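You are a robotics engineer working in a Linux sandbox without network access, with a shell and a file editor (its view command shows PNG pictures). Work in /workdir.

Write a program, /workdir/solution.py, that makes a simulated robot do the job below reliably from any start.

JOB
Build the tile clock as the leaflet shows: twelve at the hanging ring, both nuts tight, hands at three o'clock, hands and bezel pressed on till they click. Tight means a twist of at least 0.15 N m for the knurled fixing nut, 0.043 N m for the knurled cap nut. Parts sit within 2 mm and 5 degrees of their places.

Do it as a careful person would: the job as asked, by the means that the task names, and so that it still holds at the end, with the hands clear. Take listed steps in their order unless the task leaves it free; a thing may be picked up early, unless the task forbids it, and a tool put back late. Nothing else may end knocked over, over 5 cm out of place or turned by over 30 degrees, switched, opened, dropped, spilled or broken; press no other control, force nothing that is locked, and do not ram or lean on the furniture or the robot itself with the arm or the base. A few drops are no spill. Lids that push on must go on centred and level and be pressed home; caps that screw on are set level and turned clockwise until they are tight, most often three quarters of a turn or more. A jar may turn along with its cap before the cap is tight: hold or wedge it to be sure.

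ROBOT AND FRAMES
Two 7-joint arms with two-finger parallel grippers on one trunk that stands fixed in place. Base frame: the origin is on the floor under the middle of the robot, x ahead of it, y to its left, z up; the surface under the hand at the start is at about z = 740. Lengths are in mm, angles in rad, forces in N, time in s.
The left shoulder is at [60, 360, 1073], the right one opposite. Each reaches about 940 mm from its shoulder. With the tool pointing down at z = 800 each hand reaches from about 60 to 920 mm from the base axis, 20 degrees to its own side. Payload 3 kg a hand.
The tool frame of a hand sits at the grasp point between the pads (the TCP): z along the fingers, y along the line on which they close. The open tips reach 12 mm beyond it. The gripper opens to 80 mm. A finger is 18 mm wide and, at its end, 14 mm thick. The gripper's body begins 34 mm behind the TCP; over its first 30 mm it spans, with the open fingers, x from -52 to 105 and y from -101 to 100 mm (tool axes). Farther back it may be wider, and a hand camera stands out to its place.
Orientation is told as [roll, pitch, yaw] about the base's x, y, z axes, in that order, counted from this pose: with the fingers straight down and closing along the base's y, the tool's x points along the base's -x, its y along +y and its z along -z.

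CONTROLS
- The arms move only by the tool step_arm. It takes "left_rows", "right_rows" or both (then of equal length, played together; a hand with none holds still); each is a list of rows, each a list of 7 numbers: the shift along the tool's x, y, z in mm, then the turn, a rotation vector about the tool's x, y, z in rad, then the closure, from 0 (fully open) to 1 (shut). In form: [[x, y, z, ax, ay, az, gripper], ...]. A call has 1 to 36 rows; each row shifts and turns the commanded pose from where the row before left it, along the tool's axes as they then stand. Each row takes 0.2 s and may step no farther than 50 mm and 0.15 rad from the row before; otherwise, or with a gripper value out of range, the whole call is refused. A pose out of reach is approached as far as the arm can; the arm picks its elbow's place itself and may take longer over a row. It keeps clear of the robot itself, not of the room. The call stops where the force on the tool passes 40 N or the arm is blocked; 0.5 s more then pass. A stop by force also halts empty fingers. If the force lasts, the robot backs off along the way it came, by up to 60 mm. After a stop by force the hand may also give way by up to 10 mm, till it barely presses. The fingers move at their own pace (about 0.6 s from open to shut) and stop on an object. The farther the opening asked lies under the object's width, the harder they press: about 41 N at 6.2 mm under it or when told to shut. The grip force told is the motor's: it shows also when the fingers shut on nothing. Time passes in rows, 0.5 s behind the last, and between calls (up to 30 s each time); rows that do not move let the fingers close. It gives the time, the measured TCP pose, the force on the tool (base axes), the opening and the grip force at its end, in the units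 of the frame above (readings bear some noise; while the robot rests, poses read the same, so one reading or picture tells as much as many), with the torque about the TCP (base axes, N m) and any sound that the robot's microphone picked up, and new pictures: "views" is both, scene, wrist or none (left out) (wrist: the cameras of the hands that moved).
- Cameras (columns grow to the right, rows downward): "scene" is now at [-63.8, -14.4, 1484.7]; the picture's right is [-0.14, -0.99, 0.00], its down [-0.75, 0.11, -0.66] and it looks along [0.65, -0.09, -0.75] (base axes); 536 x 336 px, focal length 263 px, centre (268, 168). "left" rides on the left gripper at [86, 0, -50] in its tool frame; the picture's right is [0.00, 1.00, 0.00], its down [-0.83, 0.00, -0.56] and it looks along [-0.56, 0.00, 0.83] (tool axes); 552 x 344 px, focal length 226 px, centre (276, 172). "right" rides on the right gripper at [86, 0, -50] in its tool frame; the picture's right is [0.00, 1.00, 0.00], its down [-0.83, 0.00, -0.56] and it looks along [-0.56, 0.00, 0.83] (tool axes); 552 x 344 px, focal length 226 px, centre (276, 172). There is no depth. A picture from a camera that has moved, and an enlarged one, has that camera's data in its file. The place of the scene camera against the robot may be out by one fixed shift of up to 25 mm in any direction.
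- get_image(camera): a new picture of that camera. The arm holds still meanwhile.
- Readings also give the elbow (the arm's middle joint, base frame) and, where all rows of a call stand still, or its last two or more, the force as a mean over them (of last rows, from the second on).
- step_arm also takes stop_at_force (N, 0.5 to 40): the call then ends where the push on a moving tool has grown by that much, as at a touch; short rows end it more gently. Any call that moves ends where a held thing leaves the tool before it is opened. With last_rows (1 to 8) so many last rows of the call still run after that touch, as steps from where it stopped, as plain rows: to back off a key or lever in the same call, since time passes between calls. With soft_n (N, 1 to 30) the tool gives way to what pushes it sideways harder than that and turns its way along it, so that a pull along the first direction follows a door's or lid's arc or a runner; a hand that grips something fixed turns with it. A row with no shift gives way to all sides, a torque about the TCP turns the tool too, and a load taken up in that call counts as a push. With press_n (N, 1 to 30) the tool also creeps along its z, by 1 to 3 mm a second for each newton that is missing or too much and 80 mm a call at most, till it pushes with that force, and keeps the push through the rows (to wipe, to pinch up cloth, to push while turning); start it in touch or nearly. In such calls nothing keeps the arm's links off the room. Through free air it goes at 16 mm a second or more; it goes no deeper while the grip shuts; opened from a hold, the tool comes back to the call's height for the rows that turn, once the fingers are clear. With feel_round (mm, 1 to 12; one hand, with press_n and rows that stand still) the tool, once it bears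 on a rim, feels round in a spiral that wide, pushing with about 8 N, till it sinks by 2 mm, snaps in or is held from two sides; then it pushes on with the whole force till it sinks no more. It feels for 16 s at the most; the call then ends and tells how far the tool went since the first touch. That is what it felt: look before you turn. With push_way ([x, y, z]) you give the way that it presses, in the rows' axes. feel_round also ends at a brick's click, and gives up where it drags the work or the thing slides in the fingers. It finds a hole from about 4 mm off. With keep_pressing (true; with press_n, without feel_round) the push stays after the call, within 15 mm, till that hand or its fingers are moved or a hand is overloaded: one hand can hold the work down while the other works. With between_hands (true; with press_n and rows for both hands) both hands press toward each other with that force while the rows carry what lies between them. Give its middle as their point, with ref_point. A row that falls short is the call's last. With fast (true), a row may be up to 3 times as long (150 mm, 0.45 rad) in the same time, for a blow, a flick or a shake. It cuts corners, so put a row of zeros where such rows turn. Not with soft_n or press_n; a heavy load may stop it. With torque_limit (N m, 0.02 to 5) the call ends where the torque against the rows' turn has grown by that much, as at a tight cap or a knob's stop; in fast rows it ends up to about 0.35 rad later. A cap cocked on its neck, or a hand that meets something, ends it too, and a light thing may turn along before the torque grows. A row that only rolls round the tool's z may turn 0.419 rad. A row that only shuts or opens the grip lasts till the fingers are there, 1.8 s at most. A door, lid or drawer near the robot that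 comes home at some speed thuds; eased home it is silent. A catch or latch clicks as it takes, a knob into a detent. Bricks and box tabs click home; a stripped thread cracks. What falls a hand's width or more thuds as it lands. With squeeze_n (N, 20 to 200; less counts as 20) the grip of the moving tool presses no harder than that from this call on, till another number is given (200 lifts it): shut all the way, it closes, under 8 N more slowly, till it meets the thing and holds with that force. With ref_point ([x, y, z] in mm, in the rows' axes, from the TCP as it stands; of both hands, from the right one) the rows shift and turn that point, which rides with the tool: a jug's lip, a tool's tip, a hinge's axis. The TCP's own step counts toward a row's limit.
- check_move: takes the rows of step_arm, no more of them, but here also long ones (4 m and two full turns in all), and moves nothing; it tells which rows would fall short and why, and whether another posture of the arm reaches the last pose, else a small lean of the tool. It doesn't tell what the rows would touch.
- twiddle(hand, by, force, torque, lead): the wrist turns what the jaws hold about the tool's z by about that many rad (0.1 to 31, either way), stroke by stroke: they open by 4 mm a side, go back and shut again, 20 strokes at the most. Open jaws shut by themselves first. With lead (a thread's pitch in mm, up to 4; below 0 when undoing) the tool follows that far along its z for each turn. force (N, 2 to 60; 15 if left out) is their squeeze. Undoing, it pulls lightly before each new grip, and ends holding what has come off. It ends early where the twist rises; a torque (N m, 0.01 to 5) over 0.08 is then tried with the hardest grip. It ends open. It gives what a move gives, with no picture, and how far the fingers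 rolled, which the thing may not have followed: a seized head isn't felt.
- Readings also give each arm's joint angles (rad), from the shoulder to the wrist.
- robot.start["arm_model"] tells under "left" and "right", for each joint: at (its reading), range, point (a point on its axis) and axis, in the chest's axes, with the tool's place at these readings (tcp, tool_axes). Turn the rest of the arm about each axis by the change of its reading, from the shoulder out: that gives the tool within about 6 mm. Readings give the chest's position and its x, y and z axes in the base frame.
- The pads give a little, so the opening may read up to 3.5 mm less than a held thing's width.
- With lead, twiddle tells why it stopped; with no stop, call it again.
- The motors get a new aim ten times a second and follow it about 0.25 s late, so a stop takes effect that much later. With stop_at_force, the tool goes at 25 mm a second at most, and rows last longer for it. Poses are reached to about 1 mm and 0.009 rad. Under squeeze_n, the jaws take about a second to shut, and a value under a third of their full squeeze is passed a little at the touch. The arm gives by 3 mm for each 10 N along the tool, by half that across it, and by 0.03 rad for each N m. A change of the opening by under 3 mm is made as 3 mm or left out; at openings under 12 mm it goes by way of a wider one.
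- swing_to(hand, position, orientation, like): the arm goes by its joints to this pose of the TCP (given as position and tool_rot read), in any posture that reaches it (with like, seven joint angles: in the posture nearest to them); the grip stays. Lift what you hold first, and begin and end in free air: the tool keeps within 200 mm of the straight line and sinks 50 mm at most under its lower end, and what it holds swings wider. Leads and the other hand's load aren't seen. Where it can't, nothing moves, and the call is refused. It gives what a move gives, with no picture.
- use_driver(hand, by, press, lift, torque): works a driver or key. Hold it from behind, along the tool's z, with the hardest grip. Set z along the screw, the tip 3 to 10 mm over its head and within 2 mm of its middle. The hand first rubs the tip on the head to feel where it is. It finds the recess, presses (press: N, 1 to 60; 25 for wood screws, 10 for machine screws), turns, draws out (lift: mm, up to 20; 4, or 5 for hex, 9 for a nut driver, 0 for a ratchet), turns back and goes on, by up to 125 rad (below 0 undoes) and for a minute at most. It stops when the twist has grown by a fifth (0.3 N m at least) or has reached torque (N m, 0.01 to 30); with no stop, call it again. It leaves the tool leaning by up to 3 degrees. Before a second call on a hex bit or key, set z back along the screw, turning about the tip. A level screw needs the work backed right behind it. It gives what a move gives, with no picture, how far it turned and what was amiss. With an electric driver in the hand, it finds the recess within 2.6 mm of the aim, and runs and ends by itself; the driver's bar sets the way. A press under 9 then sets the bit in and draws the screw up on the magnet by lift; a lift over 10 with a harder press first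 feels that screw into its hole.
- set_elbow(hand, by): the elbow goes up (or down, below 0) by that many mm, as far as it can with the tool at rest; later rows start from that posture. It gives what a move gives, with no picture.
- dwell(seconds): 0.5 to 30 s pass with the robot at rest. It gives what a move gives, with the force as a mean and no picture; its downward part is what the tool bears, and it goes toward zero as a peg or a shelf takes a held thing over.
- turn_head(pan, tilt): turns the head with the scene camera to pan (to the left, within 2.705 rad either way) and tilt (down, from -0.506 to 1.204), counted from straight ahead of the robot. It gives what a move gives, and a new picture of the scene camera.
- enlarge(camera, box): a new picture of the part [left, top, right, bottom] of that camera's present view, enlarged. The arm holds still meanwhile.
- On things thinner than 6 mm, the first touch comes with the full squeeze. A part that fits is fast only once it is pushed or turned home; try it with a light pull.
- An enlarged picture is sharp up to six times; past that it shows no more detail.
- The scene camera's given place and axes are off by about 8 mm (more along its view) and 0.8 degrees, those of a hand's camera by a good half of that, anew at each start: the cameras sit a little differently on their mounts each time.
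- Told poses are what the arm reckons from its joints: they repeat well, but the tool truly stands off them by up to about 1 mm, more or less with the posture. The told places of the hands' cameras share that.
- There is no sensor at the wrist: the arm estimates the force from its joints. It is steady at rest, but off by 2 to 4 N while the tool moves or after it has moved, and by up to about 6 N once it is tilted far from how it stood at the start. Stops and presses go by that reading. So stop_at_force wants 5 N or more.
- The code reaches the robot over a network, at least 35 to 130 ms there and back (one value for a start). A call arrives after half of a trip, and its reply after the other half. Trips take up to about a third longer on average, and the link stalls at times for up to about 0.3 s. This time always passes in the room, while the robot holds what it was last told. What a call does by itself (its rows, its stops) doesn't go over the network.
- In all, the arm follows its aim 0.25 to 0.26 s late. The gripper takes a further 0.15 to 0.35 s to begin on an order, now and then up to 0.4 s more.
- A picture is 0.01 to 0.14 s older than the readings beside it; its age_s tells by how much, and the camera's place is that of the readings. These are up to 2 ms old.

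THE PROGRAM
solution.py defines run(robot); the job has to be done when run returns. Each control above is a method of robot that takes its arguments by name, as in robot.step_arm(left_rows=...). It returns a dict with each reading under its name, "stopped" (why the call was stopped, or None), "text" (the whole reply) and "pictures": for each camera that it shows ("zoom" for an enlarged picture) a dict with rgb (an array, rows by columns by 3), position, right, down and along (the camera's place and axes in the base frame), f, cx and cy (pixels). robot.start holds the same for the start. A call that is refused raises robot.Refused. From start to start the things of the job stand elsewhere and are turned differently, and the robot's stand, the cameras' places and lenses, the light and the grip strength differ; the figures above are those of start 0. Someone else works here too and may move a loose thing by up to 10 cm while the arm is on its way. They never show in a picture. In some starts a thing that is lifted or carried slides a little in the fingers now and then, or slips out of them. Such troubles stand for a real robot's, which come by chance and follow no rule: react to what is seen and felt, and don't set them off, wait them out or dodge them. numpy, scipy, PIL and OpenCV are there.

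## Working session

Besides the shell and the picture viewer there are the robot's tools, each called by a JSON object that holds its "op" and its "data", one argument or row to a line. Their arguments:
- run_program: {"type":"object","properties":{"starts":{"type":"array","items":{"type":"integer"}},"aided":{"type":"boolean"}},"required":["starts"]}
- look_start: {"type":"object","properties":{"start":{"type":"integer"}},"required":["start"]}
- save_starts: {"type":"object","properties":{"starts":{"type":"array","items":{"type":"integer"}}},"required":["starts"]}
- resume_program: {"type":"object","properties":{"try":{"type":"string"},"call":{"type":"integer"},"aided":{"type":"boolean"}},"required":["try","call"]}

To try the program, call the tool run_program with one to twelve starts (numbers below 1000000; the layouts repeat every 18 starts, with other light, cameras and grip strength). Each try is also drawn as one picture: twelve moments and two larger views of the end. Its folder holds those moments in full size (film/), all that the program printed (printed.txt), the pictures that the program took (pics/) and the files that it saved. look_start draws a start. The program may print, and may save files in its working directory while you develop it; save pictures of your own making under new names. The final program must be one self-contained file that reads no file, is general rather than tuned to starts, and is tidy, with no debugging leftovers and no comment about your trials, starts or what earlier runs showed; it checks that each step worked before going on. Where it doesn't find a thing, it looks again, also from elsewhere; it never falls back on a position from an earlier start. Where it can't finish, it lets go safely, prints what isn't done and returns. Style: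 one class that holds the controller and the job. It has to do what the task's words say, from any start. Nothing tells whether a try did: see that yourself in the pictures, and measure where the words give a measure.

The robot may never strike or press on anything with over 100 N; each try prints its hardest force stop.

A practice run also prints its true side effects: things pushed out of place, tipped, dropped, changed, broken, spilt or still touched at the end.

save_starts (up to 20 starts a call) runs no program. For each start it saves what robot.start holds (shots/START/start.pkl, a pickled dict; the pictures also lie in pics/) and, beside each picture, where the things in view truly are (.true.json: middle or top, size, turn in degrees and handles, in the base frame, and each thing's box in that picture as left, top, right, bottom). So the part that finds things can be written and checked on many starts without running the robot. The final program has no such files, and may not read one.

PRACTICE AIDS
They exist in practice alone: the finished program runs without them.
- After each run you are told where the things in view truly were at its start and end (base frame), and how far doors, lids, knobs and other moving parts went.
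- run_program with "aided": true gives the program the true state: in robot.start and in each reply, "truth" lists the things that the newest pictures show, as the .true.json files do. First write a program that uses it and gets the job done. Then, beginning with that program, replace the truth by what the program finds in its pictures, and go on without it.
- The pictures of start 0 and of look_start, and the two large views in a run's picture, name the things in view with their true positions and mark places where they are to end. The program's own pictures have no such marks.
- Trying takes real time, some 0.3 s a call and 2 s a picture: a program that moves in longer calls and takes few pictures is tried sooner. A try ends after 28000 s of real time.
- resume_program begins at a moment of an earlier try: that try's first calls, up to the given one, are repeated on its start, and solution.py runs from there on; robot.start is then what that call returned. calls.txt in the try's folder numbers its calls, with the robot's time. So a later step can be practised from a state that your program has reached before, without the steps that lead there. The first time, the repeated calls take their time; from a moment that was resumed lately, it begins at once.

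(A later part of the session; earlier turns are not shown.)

View /workdir/runs/071_start119/film.png

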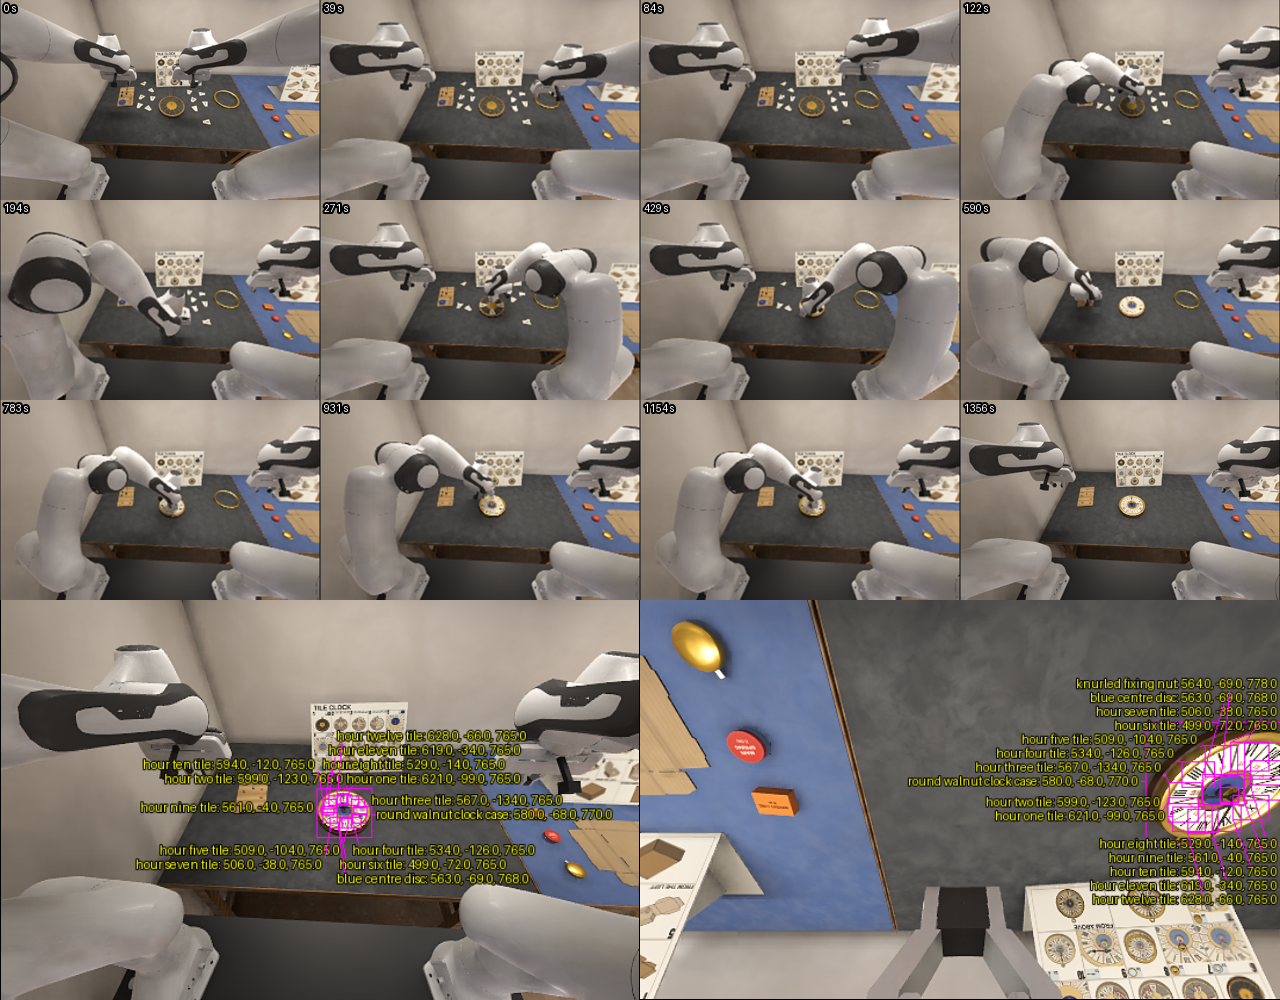

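```bash
cd /workdir && sed -n 1040,1393p clock.py
```

```text
            self.set_down(first.end)

    def set_down(self, pose):
        goal = pose @ inv(self.held)
        self.convey(goal)
        self.lower(frame(z=-2) @ goal)
        self.release()
        self.rise()

    def holds(self, name):
        return abs(self.opening() - THINGS[name].width + 1) < 3

    def pick(self, name, grip):
        """Takes a part up; the grip counts as balked until it holds, and every other try at one place is shallower."""
        part, planned = THINGS[name], resting(name, self.places[name]) @ grip
        shallower = len(self.balks(planned)) % 2 * min(2, part.top + FINGERTIP - grip[2, 3] - 2.5)
        self.balked[self.attempt] = planned
        self.jaws(part.width + 10)
        self.travel(at_height(planned, self.table + HOVER))
        high, pose = self.glance(name)
        if self.lower(frame(z=part.rise) @ resting(name, pose) @ grip) > 3:
            raise RuntimeError(f"something is in the way over the {name}")
        low = self.look_at(name, pose, 4)
        turn = 0.001 if part.round else 0.03
        share, pose = surest([self.fit([high, low], part, pose, (2, 0.4, 0.005, turn), (1.5, 0.7)),
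                              self.fit([high, low], part, pose, (4, 4, 0.03, turn))], 0.1)
        if share < 0.4:
            raise RuntimeError(f"the {name} is not where it was")
        self.places[name] = pose = resting(name, pose)
        goal = self.off_table(frame(z=shallower) @ pose @ grip)
        short = self.lower(goal)
        if short < (5.5 if name == "bezel" else 3):
            self.settle(frame(z=short * (short > 1.5)) @ goal)
            self.jaws(0)
        if not self.holds(name):
            raise RuntimeError(f"the fingers do not get hold of the {name}")
        del self.balked[self.attempt]
        self.load, self.held = name, inv(self.tool()) @ pose
        self.held[1, 3] = inv(grip)[1, 3]
        if name == "bezel":  # the jaws square its wall up
            self.held = inv(frame(z=self.tool()[2, 3] - (pose @ grip)[2, 3]) @ grip)
        self.go(frame(z=part.rise) @ self.tool(), step=8)

    def check_load(self, hanging=True):
        """Measures how the part sits in the fingers: it may have slid down and, where it hangs free, show any shift."""
        part = THINGS[self.load]
        if not self.holds(self.load):
            raise RuntimeError(f"the {self.load} is out of the fingers")
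        if self.load == "bezel":
            return
        view = self.look_at(self.load, frame(z=-2) @ self.tool() @ self.held, 8)
        pose, turn = view["tool"] @ self.held, 0.001 if part.round else 0.03
        fits = [surest((self.fit([view], part, frame(z=-drop) @ pose, (0.4, 3, 0.01, turn), (2, 1, 0.6))
                        for drop in (0, 3, 6)), 0.06)]
        if hanging:
            yaws = (0, -0.1, 0.1) if self.load in POINTERS else (0,)
            fits.append(surest(self.fit([view], part, pose @ frame(z=-drop, yaw=yaw), (2, 3, 0.1, turn), (4, 2, 1, 0.6))
                               for drop, yaw in product((0, 4), yaws)))
        if max(share for share, _ in fits) < 0.4 and self.load not in POINTERS:
            fits.append(self.spot(view, self.load, pose, 10, astray=True))
        share, pose = surest(fits, 0.15)
        if share > 0.4:
            self.held = inv(view["tool"]) @ pose

    def fit_on_seat(self, view, name, seat):
        """The lowest good fit of a part on or over its seat; a clock hand goes by its blade, which may be turned."""
        part = THINGS[name]
        shape, yaws, margin = part, [0], 0
        if name in NUMERALS:
            shape, margin = thing(np.vstack([TILE_FACE, part.marks]), GREY, part.yaws), 0.27
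        elif name in POINTERS:
            shape, margin = thing(part.edges[part.edges[:, 0] > 12], COLOUR, part.yaws), 0.1
            yaws = np.linspace(-0.7, 0.7, 21)
        turn = 0.001 if part.round else 0.05
        slack, spans = ((0.4, 2, 0.01, turn), (2, 1, 0.6)) if name in ON_BOARD else ((2, 1, 0.02, turn), (4, 2, 1, 0.6))
        fits = [surest(self.fit([view], shape, seat @ frame(z=lift, yaw=yaw), slack, spans) for yaw in yaws)
                for lift in np.arange(0, part.entry + 1, 3)]
        return surest([(share * (name in POINTERS or self.identify(view, name, pose) == name), pose)
                       for share, pose in fits], margin)

    def release(self):
        self.jaws(THINGS[self.load].width + 7)
        self.places[self.load] = self.tool() @ self.held
        self.load = None

    def offer(self, seat):
        """Lowers the held part toward a seat in the case until it bears there or on its catch.

        Each time that it has been felt round in vain, a little more of the gap is put down to error of measurement.
        """
        part = THINGS[self.load]

        def gap():
            return (self.tool() @ self.held)[2, 3] - (self.places["case"] @ seat)[2, 3]

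        for attempt in range(3):
            drop = part.drop + 0.5 * attempt
            self.convey(self.places["case"] @ seat @ inv(self.held))
            self.track_case()
            self.check_load()
            above = self.places["case"] @ frame(z=part.entry + 1.5) @ seat @ inv(self.held)
            if self.lower(above) < 6 or self.lower(above, 10) < 6:
                self.settle(above, self.held[:3, 3])
                self.sink(gap() + 2)
            if gap() > drop:
                self.check_load(hanging=False)
            if drop < gap() < part.entry + 3:
                self.stay(4, press_n=8, feel_round=2 + attempt)
                if gap() > drop:
                    self.sink(gap() + 2)
            if gap() < drop:
                return
        raise RuntimeError(f"the {self.load} does not go in")

    def measure(self, name, least):
        """Looks for a part on its seat or above it and notes its pose; tells whether enough of its edges show."""
        part, margin = THINGS[name], 6
        self.rise()
        if name in POINTERS:
            self.jaws(80)
            least, margin = 0.55, 15
        self.track_case()
        seat = self.seat(name)
        outline = np.vstack([carry(frame(z=lift) @ seat, part.edges[:, :3]) for lift in (0, part.entry)])
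        share, pose = self.fit_on_seat(self.look(outline, margin), name, seat)
        if share > least:
            self.places[name] = pose
        return share > least

    def askew(self, name):
        """How far a part was last seen turned from its seat."""
        return 0 if THINGS[name].round else heading(inv(self.seat(name)) @ self.places[name])

    def sits(self, name, height):
        """Whether a part was last seen true to its seat and no higher over it than given; a loose hand may be askew."""
        off = inv(self.seat(name)) @ self.places[name]
        return (apart(off, frame()) < 1.8 and -3 < off[2, 3] < height + 1.8
                and tilt(off) < (0.018 if name == "bezel" else 0.04)
                and (abs(self.askew(name)) < 0.08 or name in POINTERS and not self.snapped))

    def confirm(self, name, height):
        if not (self.measure(name, 0.4) and self.sits(name, height)):
            raise RuntimeError(f"the {name} does not sit right")

    def screw(self, name):
        """Runs a nut down the whole of its thread, then turns it on with a firm grip until the fingers slip on it."""
        part, thread, seat = THINGS[name], THINGS[name].thread, self.seat(name)
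        lead, start = thread.pitch / (2 * np.pi), min(self.places[name][2, 3] - seat[2, 3], part.catch)

        def take_up(height):
            yaw = self.bearing(self.hand, seat) - SIDE[self.hand] * np.pi / 4 + 1.2
            goal = upright(*seat[:2, 3], seat[2, 3] + max(height, 0) + part.grips[0][2, 3], yaw)
            if self.tool()[2, 3] > goal[2, 3] + 20:
                self.travel(at_height(goal, self.table + HOVER))
                self.lower(goal)
            self.go(goal, step=10)
            self.settle(goal)

        self.jaws(part.width + 10)
        rolled = 0.0
        for _ in range(8):
            take_up(start - lead * rolled)
            reply = self.act("twiddle", hand=self.hand, by=7.4, lead=thread.pitch, force=thread.squeeze,
                             torque=thread.torque)
            self.closure[self.hand] = 1 - self.opening() / 80
            rolled += reply["fingers rolled"]
            if reply["stopped"] and rolled > part.catch / lead - 2:
                break
        for _ in range(3):
            take_up(0)
            self.jaws(0, thread.last_squeeze)
            gripped = self.holds(name)
            self.play([[0, 0, 0, 0, 0, 0.14]] * 18)
            self.jaws(part.width + 10)
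        if not gripped or rolled < part.catch / lead - 2 and start > part.catch - 1:
            raise RuntimeError(f"the {name} has not run down its thread")

    def touches(self, name):
        """Where and how wide the fingertips bear on a part to push it straight down: on both sides of the spindle."""
        top = frame(*carry(self.seat(name), (0, 0, THINGS[name].top + FINGERTIP)))
        if name != "bezel":
            return {self.hand: top @ upright(0, 0, 0, heading(self.seat(name) @ self.grip_for(name)))}, 8.5
        around = self.obstacles([name, "case", *self.fitted])
        pairs = [{hand: top @ frame(yaw=yaw) @ upright(0, 95 * SIDE[hand], 0, -SIDE[hand] * np.pi / 2)
                  for hand in HANDS} for yaw in np.linspace(-0.5, 0.5, 11)]
        return min(pairs, key=lambda pair: sum(self.strain(hand, pair[hand], 0, around) for hand in HANDS)), 0

    def grip_for(self, name):
        return min(THINGS[name].grips, key=lambda grip: abs(self.wrist_turn(self.hand, self.seat(name) @ grip)))

    def press(self, name):
        """Pushes a part down harder and harder until it snaps home."""
        touches, opening = self.touches(name)
        for self.hand in sorted(touches, key=lambda hand: hand != self.hand):
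            touch = touches[self.hand]
            clear = frame(z=THINGS[name].entry + 2) @ touch
            self.jaws(opening)
            self.travel(at_height(touch, self.table + HOVER))
            self.lower(clear)
            self.settle(clear)
            self.lower(touch)
        still = {hand + "_rows": [[0] * 6 + [self.closure[hand]]] * 6 for hand in touches}
        for force in (12, 18, 24, 30):
            if not self.snapped:
                self.act("step_arm", press_n=force, **still)
        self.rise()
        self.use(self.hand)
        if not self.snapped:
            raise RuntimeError(f"the {name} has not snapped home")

    def fetch(self, name):
        """Takes a part to its seat and lets it go there."""
        self.draw_case_near()
        for _ in range(3):
            plan = self.plan(name, self.places[name], self.seat(name))
            if plan.strain < np.inf:
                break
            self.bring(name)
        else:
            raise RuntimeError(f"no hand can both take and fit the {name}")
        seat = inv(self.places["case"]) @ plan.end
        self.use(plan.hand)
        self.pick(name, plan.grip)
        self.offer(seat)
        self.release()

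    def true_up(self, name):
        """Shifts a ring that lies a little off its seat across, between jaws that close on where its wall belongs."""
        part = THINGS[name]
        dx, dy = (inv(self.places["case"]) @ self.places[name])[:2, 3]
        touches = [frame(yaw=np.arctan2(dy, dx) + side) @ upright(95, 0, FINGERTIP + 11.5, yaw)
                   for side in turns(2) for yaw in (-np.pi / 2, np.pi / 2)]
        around, opening = self.obstacles([name, "case", *self.fitted]), part.width + 20
        hand, touch = min(product(HANDS, touches),
                          key=lambda option: self.strain(option[0], self.seat(name) @ option[1], opening, around))
        self.use(hand)
        self.jaws(opening)
        self.travel(at_height(self.seat(name) @ touch, self.table + HOVER))
        self.track_case()
        if self.lower(self.seat(name) @ touch) > 3:
            raise RuntimeError(f"something is in the way over the {name}")
        self.settle(self.seat(name) @ touch)
        self.jaws(part.width + 0.7)
        self.jaws(opening)

    def aim(self, name):
        """Turns a clock hand that lies loose on the spindle to its hour, by the hub; once pressed home it is fast."""
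        part = THINGS[name]
        for tolerance in (0.02, 0.025, 0.03, 0.035):
            if abs(self.askew(name)) < tolerance:
                return
            goal = self.seat(name) @ frame(z=part.catch + 0.8) @ self.grip_for(name)
            start = goal @ frame(yaw=-self.askew(name))
            self.jaws(part.width + 10)
            self.travel(at_height(start, self.table + HOVER))
            self.lower(start)
            self.settle(start)
            self.jaws(0, 20)
            self.go(self.tool() @ inv(start) @ goal)
            self.jaws(part.width + 10)
            self.confirm(name, part.catch)
        raise RuntimeError(f"the {name} does not point at its hour")

    def install(self, name):
        part = THINGS[name]
        if not self.snapped and not self.sits(name, part.catch):
            if name == "bezel" and apart(self.places[name], self.seat(name)) < 6:
                self.true_up(name)
            else:
                self.fetch(name)
            self.confirm(name, part.catch)
        if hasattr(part, "thread"):
            self.screw(name)
        elif part.catch and not self.snapped:
            if name in POINTERS:
                self.aim(name)
            self.press(name)
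        if part.catch:
            self.confirm(name, 0)
        self.fitted[name] = inv(self.places["case"]) @ self.places.pop(name)

    # ---------------------------------------------------------------- the job

    def let_go(self):
        """Frees the working hand, setting down what it still holds, and lifts both hands."""
        if self.stay(4):
            self.stay(4)
        if self.load and self.opening() > 3:
            pose, around = self.tool() @ self.held, self.obstacles([self.load])
            spots = [frame(*spot[:3, 3], heading(pose)) for spot in self.free_spots(self.load)]
            self.set_down(min(spots, key=lambda spot: apart(spot, pose) / 100 + self.strain(
                self.hand, spot @ inv(self.held), self.opening() + 7, around)))
        elif self.load:
            source, pose = self.places[self.load], self.tool() @ self.held
            back = (source - pose)[:2, 3] * min(30 / (apart(source, pose) + 1), 1)  # it fell before the arm stopped
            self.places[self.load], self.load = frame(*back) @ pose, None
        self.jaws(min(self.opening() + 7, 80))
        for self.hand in (OTHER[self.hand], self.hand):
            self.rise()

    def recover(self, name):
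        """After a mishap: finds the case and the part afresh."""
        self.let_go()
        if name in ON_BOARD:
            self.seek("board")
        self.seek("case")
        if name in self.places and apart(self.places[name], self.seat(name)) < 20:
            self.travel(self.viewpoint(self.seat(name), 0, 0, 90, 130))
            if self.measure(name, 0.5 if name in ON_BOARD else 0.68):
                return
        self.seek(name)

    def survey(self):
        if "case" in self.find(["case", "leaflet"]):
            raise RuntimeError("the case is nowhere to be seen")
        for hand in HANDS[::-1]:
            self.use(hand)
            self.calibrate()
        self.find(["leaflet", "wall", "board", "bezel", *NUMERALS])
        self.surveyed = True

    def complete(self, name):
        """Tries a step until it is done or the attempts are used up; tells whether it is done."""
        self.snapped, self.balked = False, {}
        for self.attempt in range(ATTEMPTS):
            try:
                if not self.surveyed:
                    self.survey()
                if self.attempt or name not in self.places:
                    self.recover(name)
                self.install(name)
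                return True
            except Exception as trouble:
                print(f"{name}: {trouble}")
        return False

    def withdraw(self):
        for step in (self.let_go, self.park, lambda: self.use(self.hand)):
            try:
                step()
            except Exception as trouble:
                print(f"withdrawing: {trouble}")

    def build(self):
        for name in STEPS:
            if name not in self.fitted and not self.complete(name):
                break
        self.withdraw()
        undone = [name for name in STEPS if name not in self.fitted]
        print("Not done: " + ", ".join(undone) if undone else "The clock is built.")


def run(robot):
    ClockBuilder(robot).build()
```

```bash
cd /workdir && sed -n 1,40p clock.py; sed -n 190,325p clock.py; cat harness.py | head -120
```

```text
"""Builds the tile clock with two arms, guided by the hand cameras. Lengths in mm, angles in rad.

Every thing has a frame: a part's lies in the middle of its underside, the case's on the dial at the
spindle with x toward the hanging ring. Things are found by fitting their known edges to pictures.
"""
from itertools import product
from types import SimpleNamespace

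import cv2
import numpy as np
from numpy.linalg import inv, norm
from scipy.ndimage import gaussian_filter, map_coordinates, maximum_filter
from scipy.optimize import least_squares
from scipy.spatial import cKDTree
from scipy.spatial.transform import Rotation

HANDS = ("left", "right")
SIDE = {"left": 1.0, "right": -1.0}
OTHER = {"left": "right", "right": "left"}
FINGERS_DOWN = np.diag([-1.0, 1.0, -1.0, 1.0])
FINGERTIP = 12.0
CAMERA_MOUNT = np.array([[0, -0.8268, -0.5625, 86], [1, 0, 0, 0], [0, -0.5625, 0.8268, -50], [0, 0, 0, 1]])
GREY, BRASS, WARMTH = np.array([[[0.33, 0.34, 0.33]], [[0.6, 0.4, 0]], [[1, 0, -1]]])
COLOUR = np.eye(3)

HOUR = np.pi / 6
DIAL_HEIGHT = 24.0
SPINDLE_HEIGHT = 37.0
THREAD_HEIGHT = 20.0
TILE_HEIGHT = 9.93
NUMERALS = ("XII", "I", "II", "III", "IIII", "V", "VI", "VII", "VIII", "IX", "X", "XI")
STEPS = ("XII", "III", "VI", "IX", "I", "II", "IIII", "V", "VII", "VIII", "X", "XI",
         "disc", "washer", "fixing nut", "bezel", "hour hand", "minute hand", "cap nut")
# For each letter: the width of its cell, and each stroke's place at the top, place at the foot and width.
LETTERS = {"I": (4.4, [(0, 0, 2.5)]),
           "V": (11.0, [(-3.6, 0, 2.5), (3.8, 0, 1.4)]),
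           "X": (11.0, [(-3.6, 3.6, 2.5), (3.8, -3.8, 1.4)])}


# -------------------------------------------------------------------- frames
                        for yaw in (-np.pi / 2, np.pi / 2)])


def spindle_part(edges, rest, seat, catch, width, top, tips, hour=None, **more):
    """A part that rests on the board and goes over the spindle, where it catches some way above its seat.

    tips is the fingertips' height over its underside.
    """
    mouth = THREAD_HEIGHT if seat < THREAD_HEIGHT else SPINDLE_HEIGHT
    return thing(np.vstack(edges), COLOUR, [0] if hour is None else turns(90), grain=1.2, rest=frame(*rest),
                 seat=frame(z=seat, yaw=-(hour or 0) * HOUR), entry=mouth - seat, catch=catch,
                 drop=catch + 2 if catch else 6, width=width, rise=16, top=top, handles=[(0, 0, top)],
                 grips=[upright(0, 0, FINGERTIP + tips, yaw) for yaw in turns(12 if hour is None else 2)], **more)


def tint(radius, z, least, most):
    """A circle on a part's top, and the range of its colour from blue (-1) to brass (1)."""
    return SimpleNamespace(points=circle_edges(radius, z)[:, :3], least=least, most=most)


TILE = wedge(40.15, 89.83, 1.75)
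TILE_FACE = polygon_edges(TILE, TILE_HEIGHT, 3)
FACE_POINTS = grid(np.arange(-2, 17, 0.5), np.arange(-13, 13.1, 0.5), (TILE_HEIGHT + 0.3,))
POCKET = moved(frame(65), polygon_edges(wedge(39.2, 90.6, 1.0)[::-1], 0, 5))
POCKET[POCKET[:, 0] < 39.3, 2] = -0.3
RIM = circle_edges(99.35, 0.2, 0, 96)
RING = moved(frame(124.35, 0, -12.9), np.vstack([circle_edges(13.65, 0, 0, 24)[np.r_[:9, 16:24]],
                                                 circle_edges(8.6, 0, 0, 16, -1)]))
BEZEL_PIECES = [carry(frame(yaw=yaw), grid((84, 105), (-10, 10), (-3, 18))) for yaw in turns(36)]
SLOPE = np.array([[1, 0, 0.55, -5], [0, 1, 0, 0], [0, 0, 1, 0], [0, 0, 0, 1]])
CASE_BODY = np.vstack([circle_edges(107, -4, 0, 96), RING, *[circle_edges(r, 0, 0, r // 2) for r in range(20, 101, 16)],
                       *[circle_edges(r, z, 0, 8) for r, z in ((5, 8), (5, 16), (3, 25), (2, SPINDLE_HEIGHT))]])[:, :3]
HOUR_BLADE = (-16.7, 4.3), (-7.5, 2.6), (8, 2.3), (39.6, 1.7), (39.7, 4.8), (44.7, 6.5), (50.4, 2.3), (58.4, 0)
MINUTE_BLADE = (-16.9, 3.5), (-7.5, 2.2), (8, 1.9), (70.1, 1.2), (70.2, 3), (73.3, 4), (77.7, 1.5), (83, 0)

# A part has a seat in the case. Over that seat it meets the case at entry, bears until it is screwed or pressed home
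# at catch, and may be let go below drop. The jaws take it by its width in one of its grips and lift it clear by rise.
# Handles are where the fingers bear on a thing to drag it; a zone is where a fixture is sought, and how far round it.
THINGS = {
    "tile": thing(TILE_FACE, GREY, turns(36)),
    **{numeral: tile(hour) for hour, numeral in enumerate(NUMERALS)},
    "disc": spindle_part([circle_edges(29, 2.3, 2.3, 72), circle_edges(5.4, 8, 0, 16, -1)], rest=(7.4, 62.1, 16),
                         seat=0, catch=0, width=24, top=8, tips=3.2, tint=tint(20, 2.3, -1, 0)),
    "washer": spindle_part([circle_edges(11, 3), circle_edges(5.4, 3, 0, 24, -1)], rest=(0, 0, 17),
                           seat=8, catch=0, width=22, top=3, tips=-0.5, tint=tint(8.2, 3, -0.13, 0.22)),
    "fixing nut": spindle_part([circle_edges(11.7, 7), circle_edges(5, 7, 0, 24, -1)], rest=(48, 0.2, 14),
                               seat=11, catch=9, width=24, top=7, tips=1.0, tint=tint(8.5, 7, 0.2, 1),
                               thread=SimpleNamespace(pitch=1.5, squeeze=20, torque=0.15, last_squeeze=40)),
    "hour hand": spindle_part(pointer_edges(2.9, HOUR_BLADE), rest=(83.6, 76.4, 18),
                              seat=20, catch=1, width=15, top=5, tips=0.7, hour=3),
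    "minute hand": spindle_part(pointer_edges(2, MINUTE_BLADE), rest=(103.9, 38.5, 18),
                                seat=25.5, catch=1, width=15, top=5, tips=0.7, hour=0),
    "cap nut": spindle_part([circle_edges(6.8, 9.6, 9)], rest=(94, 0.4, 13.5),
                            seat=30.5, catch=4.3, width=14, top=12, tips=2.5, tint=tint(4, 11, 0.2, 1),
                            thread=SimpleNamespace(pitch=0.7, squeeze=15, torque=0.06, last_squeeze=24)),
    "bezel": thing(np.vstack([circle_edges(85.9, 10.7, 0, 144, -1), circle_edges(101.7, 14.7, 0, 72)]), WARMTH, [0],
                   np.vstack([circle_edges(r, z, 0, 72)[:, :3] for r, z in ((87, 14), (95, 17), (104, 14))]),
                   seat=frame(z=-4), entry=12, catch=1.2, drop=8.5, width=18, rise=14, top=17, handles=[(-95, 0, 17)],
                   grips=[frame(yaw=place) @ upright(95, 0, FINGERTIP + 4.5, yaw)
                          for place in turns(18) for yaw in (-np.pi / 2, np.pi / 2)]),
    "case": thing(RIM, BRASS, [0], CASE_BODY, handles=[(0, 0, 31)]),
    "board": thing(polygon_edges([(-27.5, -21.3), (195, -21.3), (195, 101.8), (-27.5, 101.8)], 10, 5),
                   np.array([[1.0, 0, 0]]), np.linspace(-1.4, 1.4, 57), handles=[(58, 36, 10)]),
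    "leaflet": thing(line_edges((0, 216), (0, -216), 0, 8), GREY, np.linspace(-0.4, 0.4, 41),
                     carry(SLOPE, grid((0,), np.linspace(-221, 221, 31), np.arange(0, 270, 12))),
                     zone=(frame(850, -50), (170, 150))),
    "wall": thing(line_edges((0, 200), (0, -200), 0, 8), GREY, np.linspace(-0.4, 0.4, 21),
                  grid((-5,), np.arange(-400, 401, 25), np.arange(20, 400, 40)), 6,
                  zone=(frame(600, 560, 0, np.pi / 2), (170, 0))),
}
ON_BOARD = [name for name in STEPS if hasattr(THINGS[name], "rest")]
POINTERS = ("hour hand", "minute hand")
PEGS = [carry(THINGS[name].rest, circle_edges(7, 0, 0, 8)[:, :3]) for name in ON_BOARD] + [
    carry(THINGS[name].rest, grid((x,), (-9, 0, 9), (0,))) for name, x in zip(POINTERS, (39, 57))]
THINGS["board"].body = np.vstack([THINGS["board"].body, grid(range(-12, 190, 16), range(-6, 100, 16), (10,)), *PEGS])


def hand_boxes(opening):
    """Half of the hand, on the side of its positive y, as the low and high corners of a few boxes."""
    half = opening / 2
    return np.array([[(-9, half, -10), (9, half + 14, FINGERTIP)], [(-11, half, -22), (11, half + 28, -10)],
                     [(-14, half, -34), (14, half + 60, -22)], [(-31, 0, -108), (31, 103, -34)],
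                     [(-53, 0, -108), (0, 26, -34)], [(30, 0, -100), (112, 20, -40)], [(-80, 0, -260), (80, 80, -108)]])


# Heights of the tool over the table: for carrying and close looks, and for looking over the whole table.
HOVER, OVERVIEW = 100.0, 340.0
ATTEMPTS = 10
PARKED = {"left": upright(420, 340, 1080), "right": upright(420, -500, 1080)}
STATIONS = (("left", 660, 230), ("left", 400, 230), ("right", 660, -280), ("right", 400, -280),
            ("right", 520, -480), ("right", 560, -60), ("left", 300, 60), ("left", 540, 300))
# Views of the dial for calibrating a camera: turn, lean, and how far the camera stands back and above.
CALIBRATION = ((0, 0, 130, 200), (-1.9, 0, 120, 180), (1.2, 0, 120, 180),
               (1.2, 0.5, 180, 160), (0, -0.3, 60, 170), (0, 0, 110, 125))


class ClockBuilder:
    """A step that goes wrong raises RuntimeError; the part is then sought afresh and the step is tried again."""

    def __init__(self, robot):
        self.robot = robot
        self.now = robot.start
        self.lens = {hand: robot.start["pictures"][hand] for hand in HANDS}
        self.mount = {hand: CAMERA_MOUNT for hand in HANDS}
        self.closure = {hand: 0.0 for hand in HANDS}
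        self.hand = "left"
        self.heights = {hand: 740.0 for hand in HANDS}
        self.surveyed = False
        self.snapped = False  # whether the part in work has been heard to snap home
        self.places = {}  # where each loose thing was last seen
        self.fitted = {}  # the parts that are in the clock, in the case's frame
        self.load = None  # the name of the part in the working hand
        self.held = None  # that part's pose in the tool's frame
        self.attempt = 0  # how often the step in work has gone wrong
        self.balked = {}  # for each attempt, the tool pose at which the part in work could not be gripped

    # ---------------------------------------------------------------- the arms

    def act(self, control, **args):
        reply = getattr(self.robot, control)(**args)
        if "left_position" in reply:
            self.now = reply
        self.snapped |= any(word in str(reply.get("heard")) for word in ("snap", "click"))
        return reply

    def tool(self):
        pose = frame(*self.now[self.hand + "_position"])
        pose[:3, :3] = Rotation.from_euler("xyz", self.now[self.hand + "_tool_rot"]).as_matrix()
        return pose @ FINGERS_DOWN

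    @property
    def table(self):
        """The table's height as the working arm reckons it."""
        return self.heights[self.hand]

    def opening(self):
"""dev harness: traces ClockBuilder, saves state per call and views"""
import sys,os,time,pickle,traceback,functools,importlib,json
sys.path.insert(0,'/workdir')
import clock
from clock import *
np.set_printoptions(precision=2,suppress=True,linewidth=200)
def u6(P):
    x=untwist(P); x[3:]=np.degrees(x[3:]); return x
def p6(P):
    if P[2,2]<0: P=P@FINGERS_DOWN
    t=np.degrees(untwist(inv(level(P))@P)[3:5])
    return '(%.1f %.1f %.1f|%.1f|%.1f %.1f)'%(*P[:3,3],np.degrees(heading(P)),*t)
def fmt(a):
    if isinstance(a,np.ndarray) and a.shape==(4,4): return p6(a)
    if isinstance(a,(float,np.floating)): return '%.2f'%a
    if isinstance(a,dict): return 'v%s'%a['id'] if 'id' in a else '{..}'
    if isinstance(a,(list,tuple)): return '['+' '.join(map(fmt,a[:20]))+']'
    if isinstance(a,SimpleNamespace): return next((k for k,v in THINGS.items() if v is a),'shape')
    if isinstance(a,np.ndarray): return str(a) if a.size<7 else 'arr'
    return str(a)
STATE=('lens','mount','closure','hand','table','snaps','places','fitted','load','held')
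QUIET={'distrust','balks','fit_on_seat','off_table','act','tool','opening','shoulder','bearing','wrist_turn','reach','obstacles','clearance','strain','between','play','stay','move','go','look','look_at','covered','project','sample','search','match','misses','softened','dial','viewpoint','fit_case','use','park','rise','jaws','ground','holding','seat','riders','room','note','spare_reach','free_spots','draw_case_near','everything','posture','swing','nearer_hand','landmark','askew','grounded','holds','grip_for','touches','complete'}
class Traced(ClockBuilder):
    def __init__(self,robot,resume=None):
        self.calls=0; self.depth=0; self.views=[]; self.t0=time.time(); self.states={}
        if resume:
            d,n=resume; d=rundir(d)
            S=pickle.load(open(f'/workdir/runs/{d}/states.pkl','rb'))
            robot.start=dict(robot.start); robot.start['pictures']=S['lens']
        ClockBuilder.__init__(self,robot)
        if resume:
            self.__dict__.update(pickle.loads(S[n])); self.calls=n
            self.surveyed='board' in self.places; self.balked={}; self.attempt=0
            if 'table' in self.__dict__: t=self.__dict__.pop('table'); self.heights={'left':t,'right':t+1}
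    def say(self,*a): print(' '*self.depth+' '.join(map(fmt,a)))
    def act(self,control,**args):
        self.states[self.calls]=pickle.dumps({k:v for k,v in self.__dict__.items() if k not in ('robot','now','lens','views','states','calls','depth','t0')})
        r=ClockBuilder.act(self,control,**args); self.calls+=1
        extra={k:v for k,v in args.items() if k not in('left_rows','right_rows','box','camera','hand','squeeze_n')}
        if r.get('stopped') or r.get('heard') or control=='twiddle' or 'press_n' in extra:
            self.say(f'#{self.calls}',control,str(extra),self.tool(),'F',str(self.now[self.hand+'_contact_force']),'w',self.opening(),'|',str(r.get('stopped'))[:110].replace('stopped in ',''),'| heard',r.get('heard'),r.get('fingers rolled',''))
        return r
    def look(self,*a,**k):
        v=ClockBuilder.look(self,*a,**k); v['id']=len(self.views); v['call']=self.calls
        self.views.append({**{k:x for k,x in v.items() if k!='pixels'},'mask':np.packbits(np.isnan(v['pixels'][...,0])),'hand':self.hand,'opening':self.opening()}); return v
    def save(self):
        self.states[self.calls]=pickle.dumps({k:v for k,v in self.__dict__.items() if k not in ('robot','now','lens','views','states','calls','depth','t0')})
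        pickle.dump({**self.states,'lens':self.lens},open('states.pkl','wb'))
        pickle.dump([{**v,'rgb':cv2.imencode('.png',v['rgb'])[1]} for v in self.views],open('views.pkl','wb'))
def traced(name):
    f=getattr(ClockBuilder,name)
    @functools.wraps(f)
    def g(self,*a,**k):
        leaf=name in('fit','identify','sits','lower','settle','plan','travel')
        if not leaf and name not in('spot','spot_case'): self.say(f'#{self.calls} t{self.now["clock"]:.0f} r{time.time()-self.t0:.0f}',self.hand[0].upper(),name,*a)
        self.depth+=1
        try: r=f(self,*a,**k)
        except Exception as e:
            if not getattr(e,'told',0):
                self.say('!!',name,e,self.tool(),str(self.now[self.hand+'_joint angles']),'' if type(e) is RuntimeError else 'BUG? '+repr(e)+str([(f.name,f.lineno) for f in traceback.extract_tb(e.__traceback__)][-4:])); e.told=1
            raise
        finally: self.depth-=1
        if name=='fit': self.say('fit',a[0],a[1],r[0],r[1],'d',inv(a[2])@r[1])
        elif name in('settle','travel'): self.say(name,self.tool(),'err',str(self.tool()[:3,3]-a[0][:3,3]),'q',str(np.array(self.now[self.hand+'_joint angles'])))
        elif name=='plan':
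            if sys._getframe(1).f_code.co_name=='fetch': self.say('plan',r.strain,r.hand,r.grip)
        elif name=='sits': self.say('sits',a[0],r,inv(self.seat(a[0]))@self.places[a[0]])
        elif name=='identify':
            if sys._getframe(1).f_code.co_name!='measure': self.say(name,a[0],r)
        elif leaf: self.say(name,*a[:1],'->',r)
        elif r is not None and not isinstance(r,dict) and name not in('spot','glance','spot_case'): self.say(' ->',r)
        if name in('pick','check_load'): self.say(' held',FINGERS_DOWN@self.held,'w',self.opening(),self.now[self.hand+'_grasp_force'])
        if name=='calibrate': self.say(' mount',str(u6(inv(CAMERA_MOUNT)@self.mount[self.hand])),self.places['case'])
        return r
    return g
for n,f in list(vars(ClockBuilder).items()):
    if callable(f) and not n.startswith('_') and n not in QUIET and not isinstance(f,staticmethod): setattr(Traced,n,traced(n))
def inject(plan):
    '''plan: {name: fraction}; lets that part slip once, at that share of its carry to the case'''
    plan=dict(plan); go=ClockBuilder.go
    def faulty(self,*goals,**o):
        if self.load in plan and sys._getframe(1).f_code.co_name=='convey' and len(goals)>4:
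            f=plan.pop(self.load); poses=[self.tool()]
            k=max(1,int(f*len(goals))) if f<=1 else next((i for i,g in enumerate(goals) if apart(g,self.places['case'])<f),len(goals)-2)
            for g in goals[:k+2]: poses+=self.between(poses[-1],g,25)
            poses=poses[:37]; rows=[[*map(float,untwist(inv(a)@b)),1.0] for a,b in zip(poses,poses[1:])]
            for r in rows[-4:]: r[6]=1-(THINGS[self.load].width+4)/80
            self.act('step_arm',**{self.hand+'_rows':rows}); self.say('INJECT',self.load,self.tool()@self.held); self.jaws(0)
            raise RuntimeError('the held thing left the tool (injected)')
        return go(self,*goals,**o)
    Traced.go=faulty
def main(robot,job=lambda b:b.build(),resume=None):
    out=sys.stdout; sys.stdout=open('log.txt','w',buffering=1)
    b=Traced(robot,resume)
    try: job(b)
    except Exception as e: print('EXC',repr(e),[(f.name,f.lineno) for f in traceback.extract_tb(e.__traceback__) if 'harness' not in f.filename])
    finally:
        b.save(); print('END calls',b.calls,'views',len(b.views),'real',round(time.time()-b.t0),'fitted',len(b.fitted))
        sys.stdout=out; print('fitted',len(b.fitted),'calls',b.calls,'real',round(time.time()-b.t0))
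def rundir(run):
    if '_' in run and 'start' not in run: run=run.replace('_','_start')
    L=sorted(os.listdir('/workdir/runs'))
    return run if run in L else [x for x in L if x.startswith(run)][-1]
def load(run):
    d=rundir(run)
    V=pickle.load(open(f'/workdir/runs/{d}/views.pkl','rb'))
    for v in V: v['rgb']=cv2.imdecode(v['rgb'],1)
    return V,pickle.load(open(f'/workdir/runs/{d}/states.pkl','rb'))
def full(v):
    m=np.unpackbits(v['mask'])[:v['rgb'].shape[0]*v['rgb'].shape[1]].reshape(v['rgb'].shape[:2])
    return {**v,'pixels':np.where(m[...,None],np.nan,gaussian_filter(v['rgb'].astype(float),(.9,.9,0)))}
def offline(S,call):
    b=ClockBuilder.__new__(ClockBuilder); b.__dict__.update(pickle.loads(S[call])); return b
def stress(robot,tiles=6,others=7):
    rng=np.random.default_rng(int(abs(sum(robot.start['left_position'])*10)))
    plan={n:rng.uniform(60,140) for n in rng.permutation(NUMERALS)[:tiles]}
    plan.update({n:rng.uniform(.25,.95) for n in rng.permutation(STEPS[12:])[:others]})
    inject(plan); clock.ATTEMPTS=5
    def job(b):
        bad=0
```

```bash
cd /workdir; grep -n "twiddle" runs/071_start119/calls.txt; tail -45 runs/071_start119/calls.txt | tr '\n' ';'
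```

```text
499:499 683.6 s twiddle
503:503 717.6 s twiddle
506:506 750.8 s twiddle
508:508 783.3 s twiddle
513:513 818.2 s twiddle
517:517 837.5 s twiddle
716:716 1154.3 s twiddle
718:718 1194.9 s twiddle
722:722 1228.6 s twiddle
724:724 1260.1 s twiddle
728:728 1293.5 s twiddle
734:734 1313.7 s twiddle
711 1118.2 s enlarge;712 1119.8 s step_arm;713 1122.2 s swing_to;714 1124.0 s step_arm;715 1124.8 s step_arm;716 1154.3 s twiddle;717 1156.7 s step_arm;718 1194.9 s twiddle;719 1197.3 s step_arm;720 1198.2 s step_arm;721 1199.0 s step_arm;722 1228.6 s twiddle;723 1231.1 s step_arm;724 1260.1 s twiddle;725 1262.5 s step_arm;726 1263.3 s step_arm;727 1264.2 s step_arm;728 1293.5 s twiddle;729 1296.0 s step_arm;730 1296.9 s step_arm;731 1297.7 s step_arm;732 1298.5 s step_arm;733 1299.3 s step_arm;734 1313.7 s twiddle;735 1314.7 s step_arm;736 1316.5 s step_arm;737 1320.8 s step_arm;738 1322.0 s step_arm;739 1326.6 s step_arm;740 1328.3 s step_arm;741 1332.5 s step_arm;742 1333.7 s step_arm;743 1338.3 s step_arm;744 1340.2 s step_arm;745 1344.4 s step_arm;746 1345.6 s step_arm;747 1346.8 s step_arm;748 1347.0 s enlarge;749 1347.1 s enlarge;750 1348.7 s step_arm;751 1350.1 s step_arm;752 1351.1 s step_arm;753 1352.9 s swing_to;754 1354.6 s swing_to;755 1356.4 s swing_to;
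```

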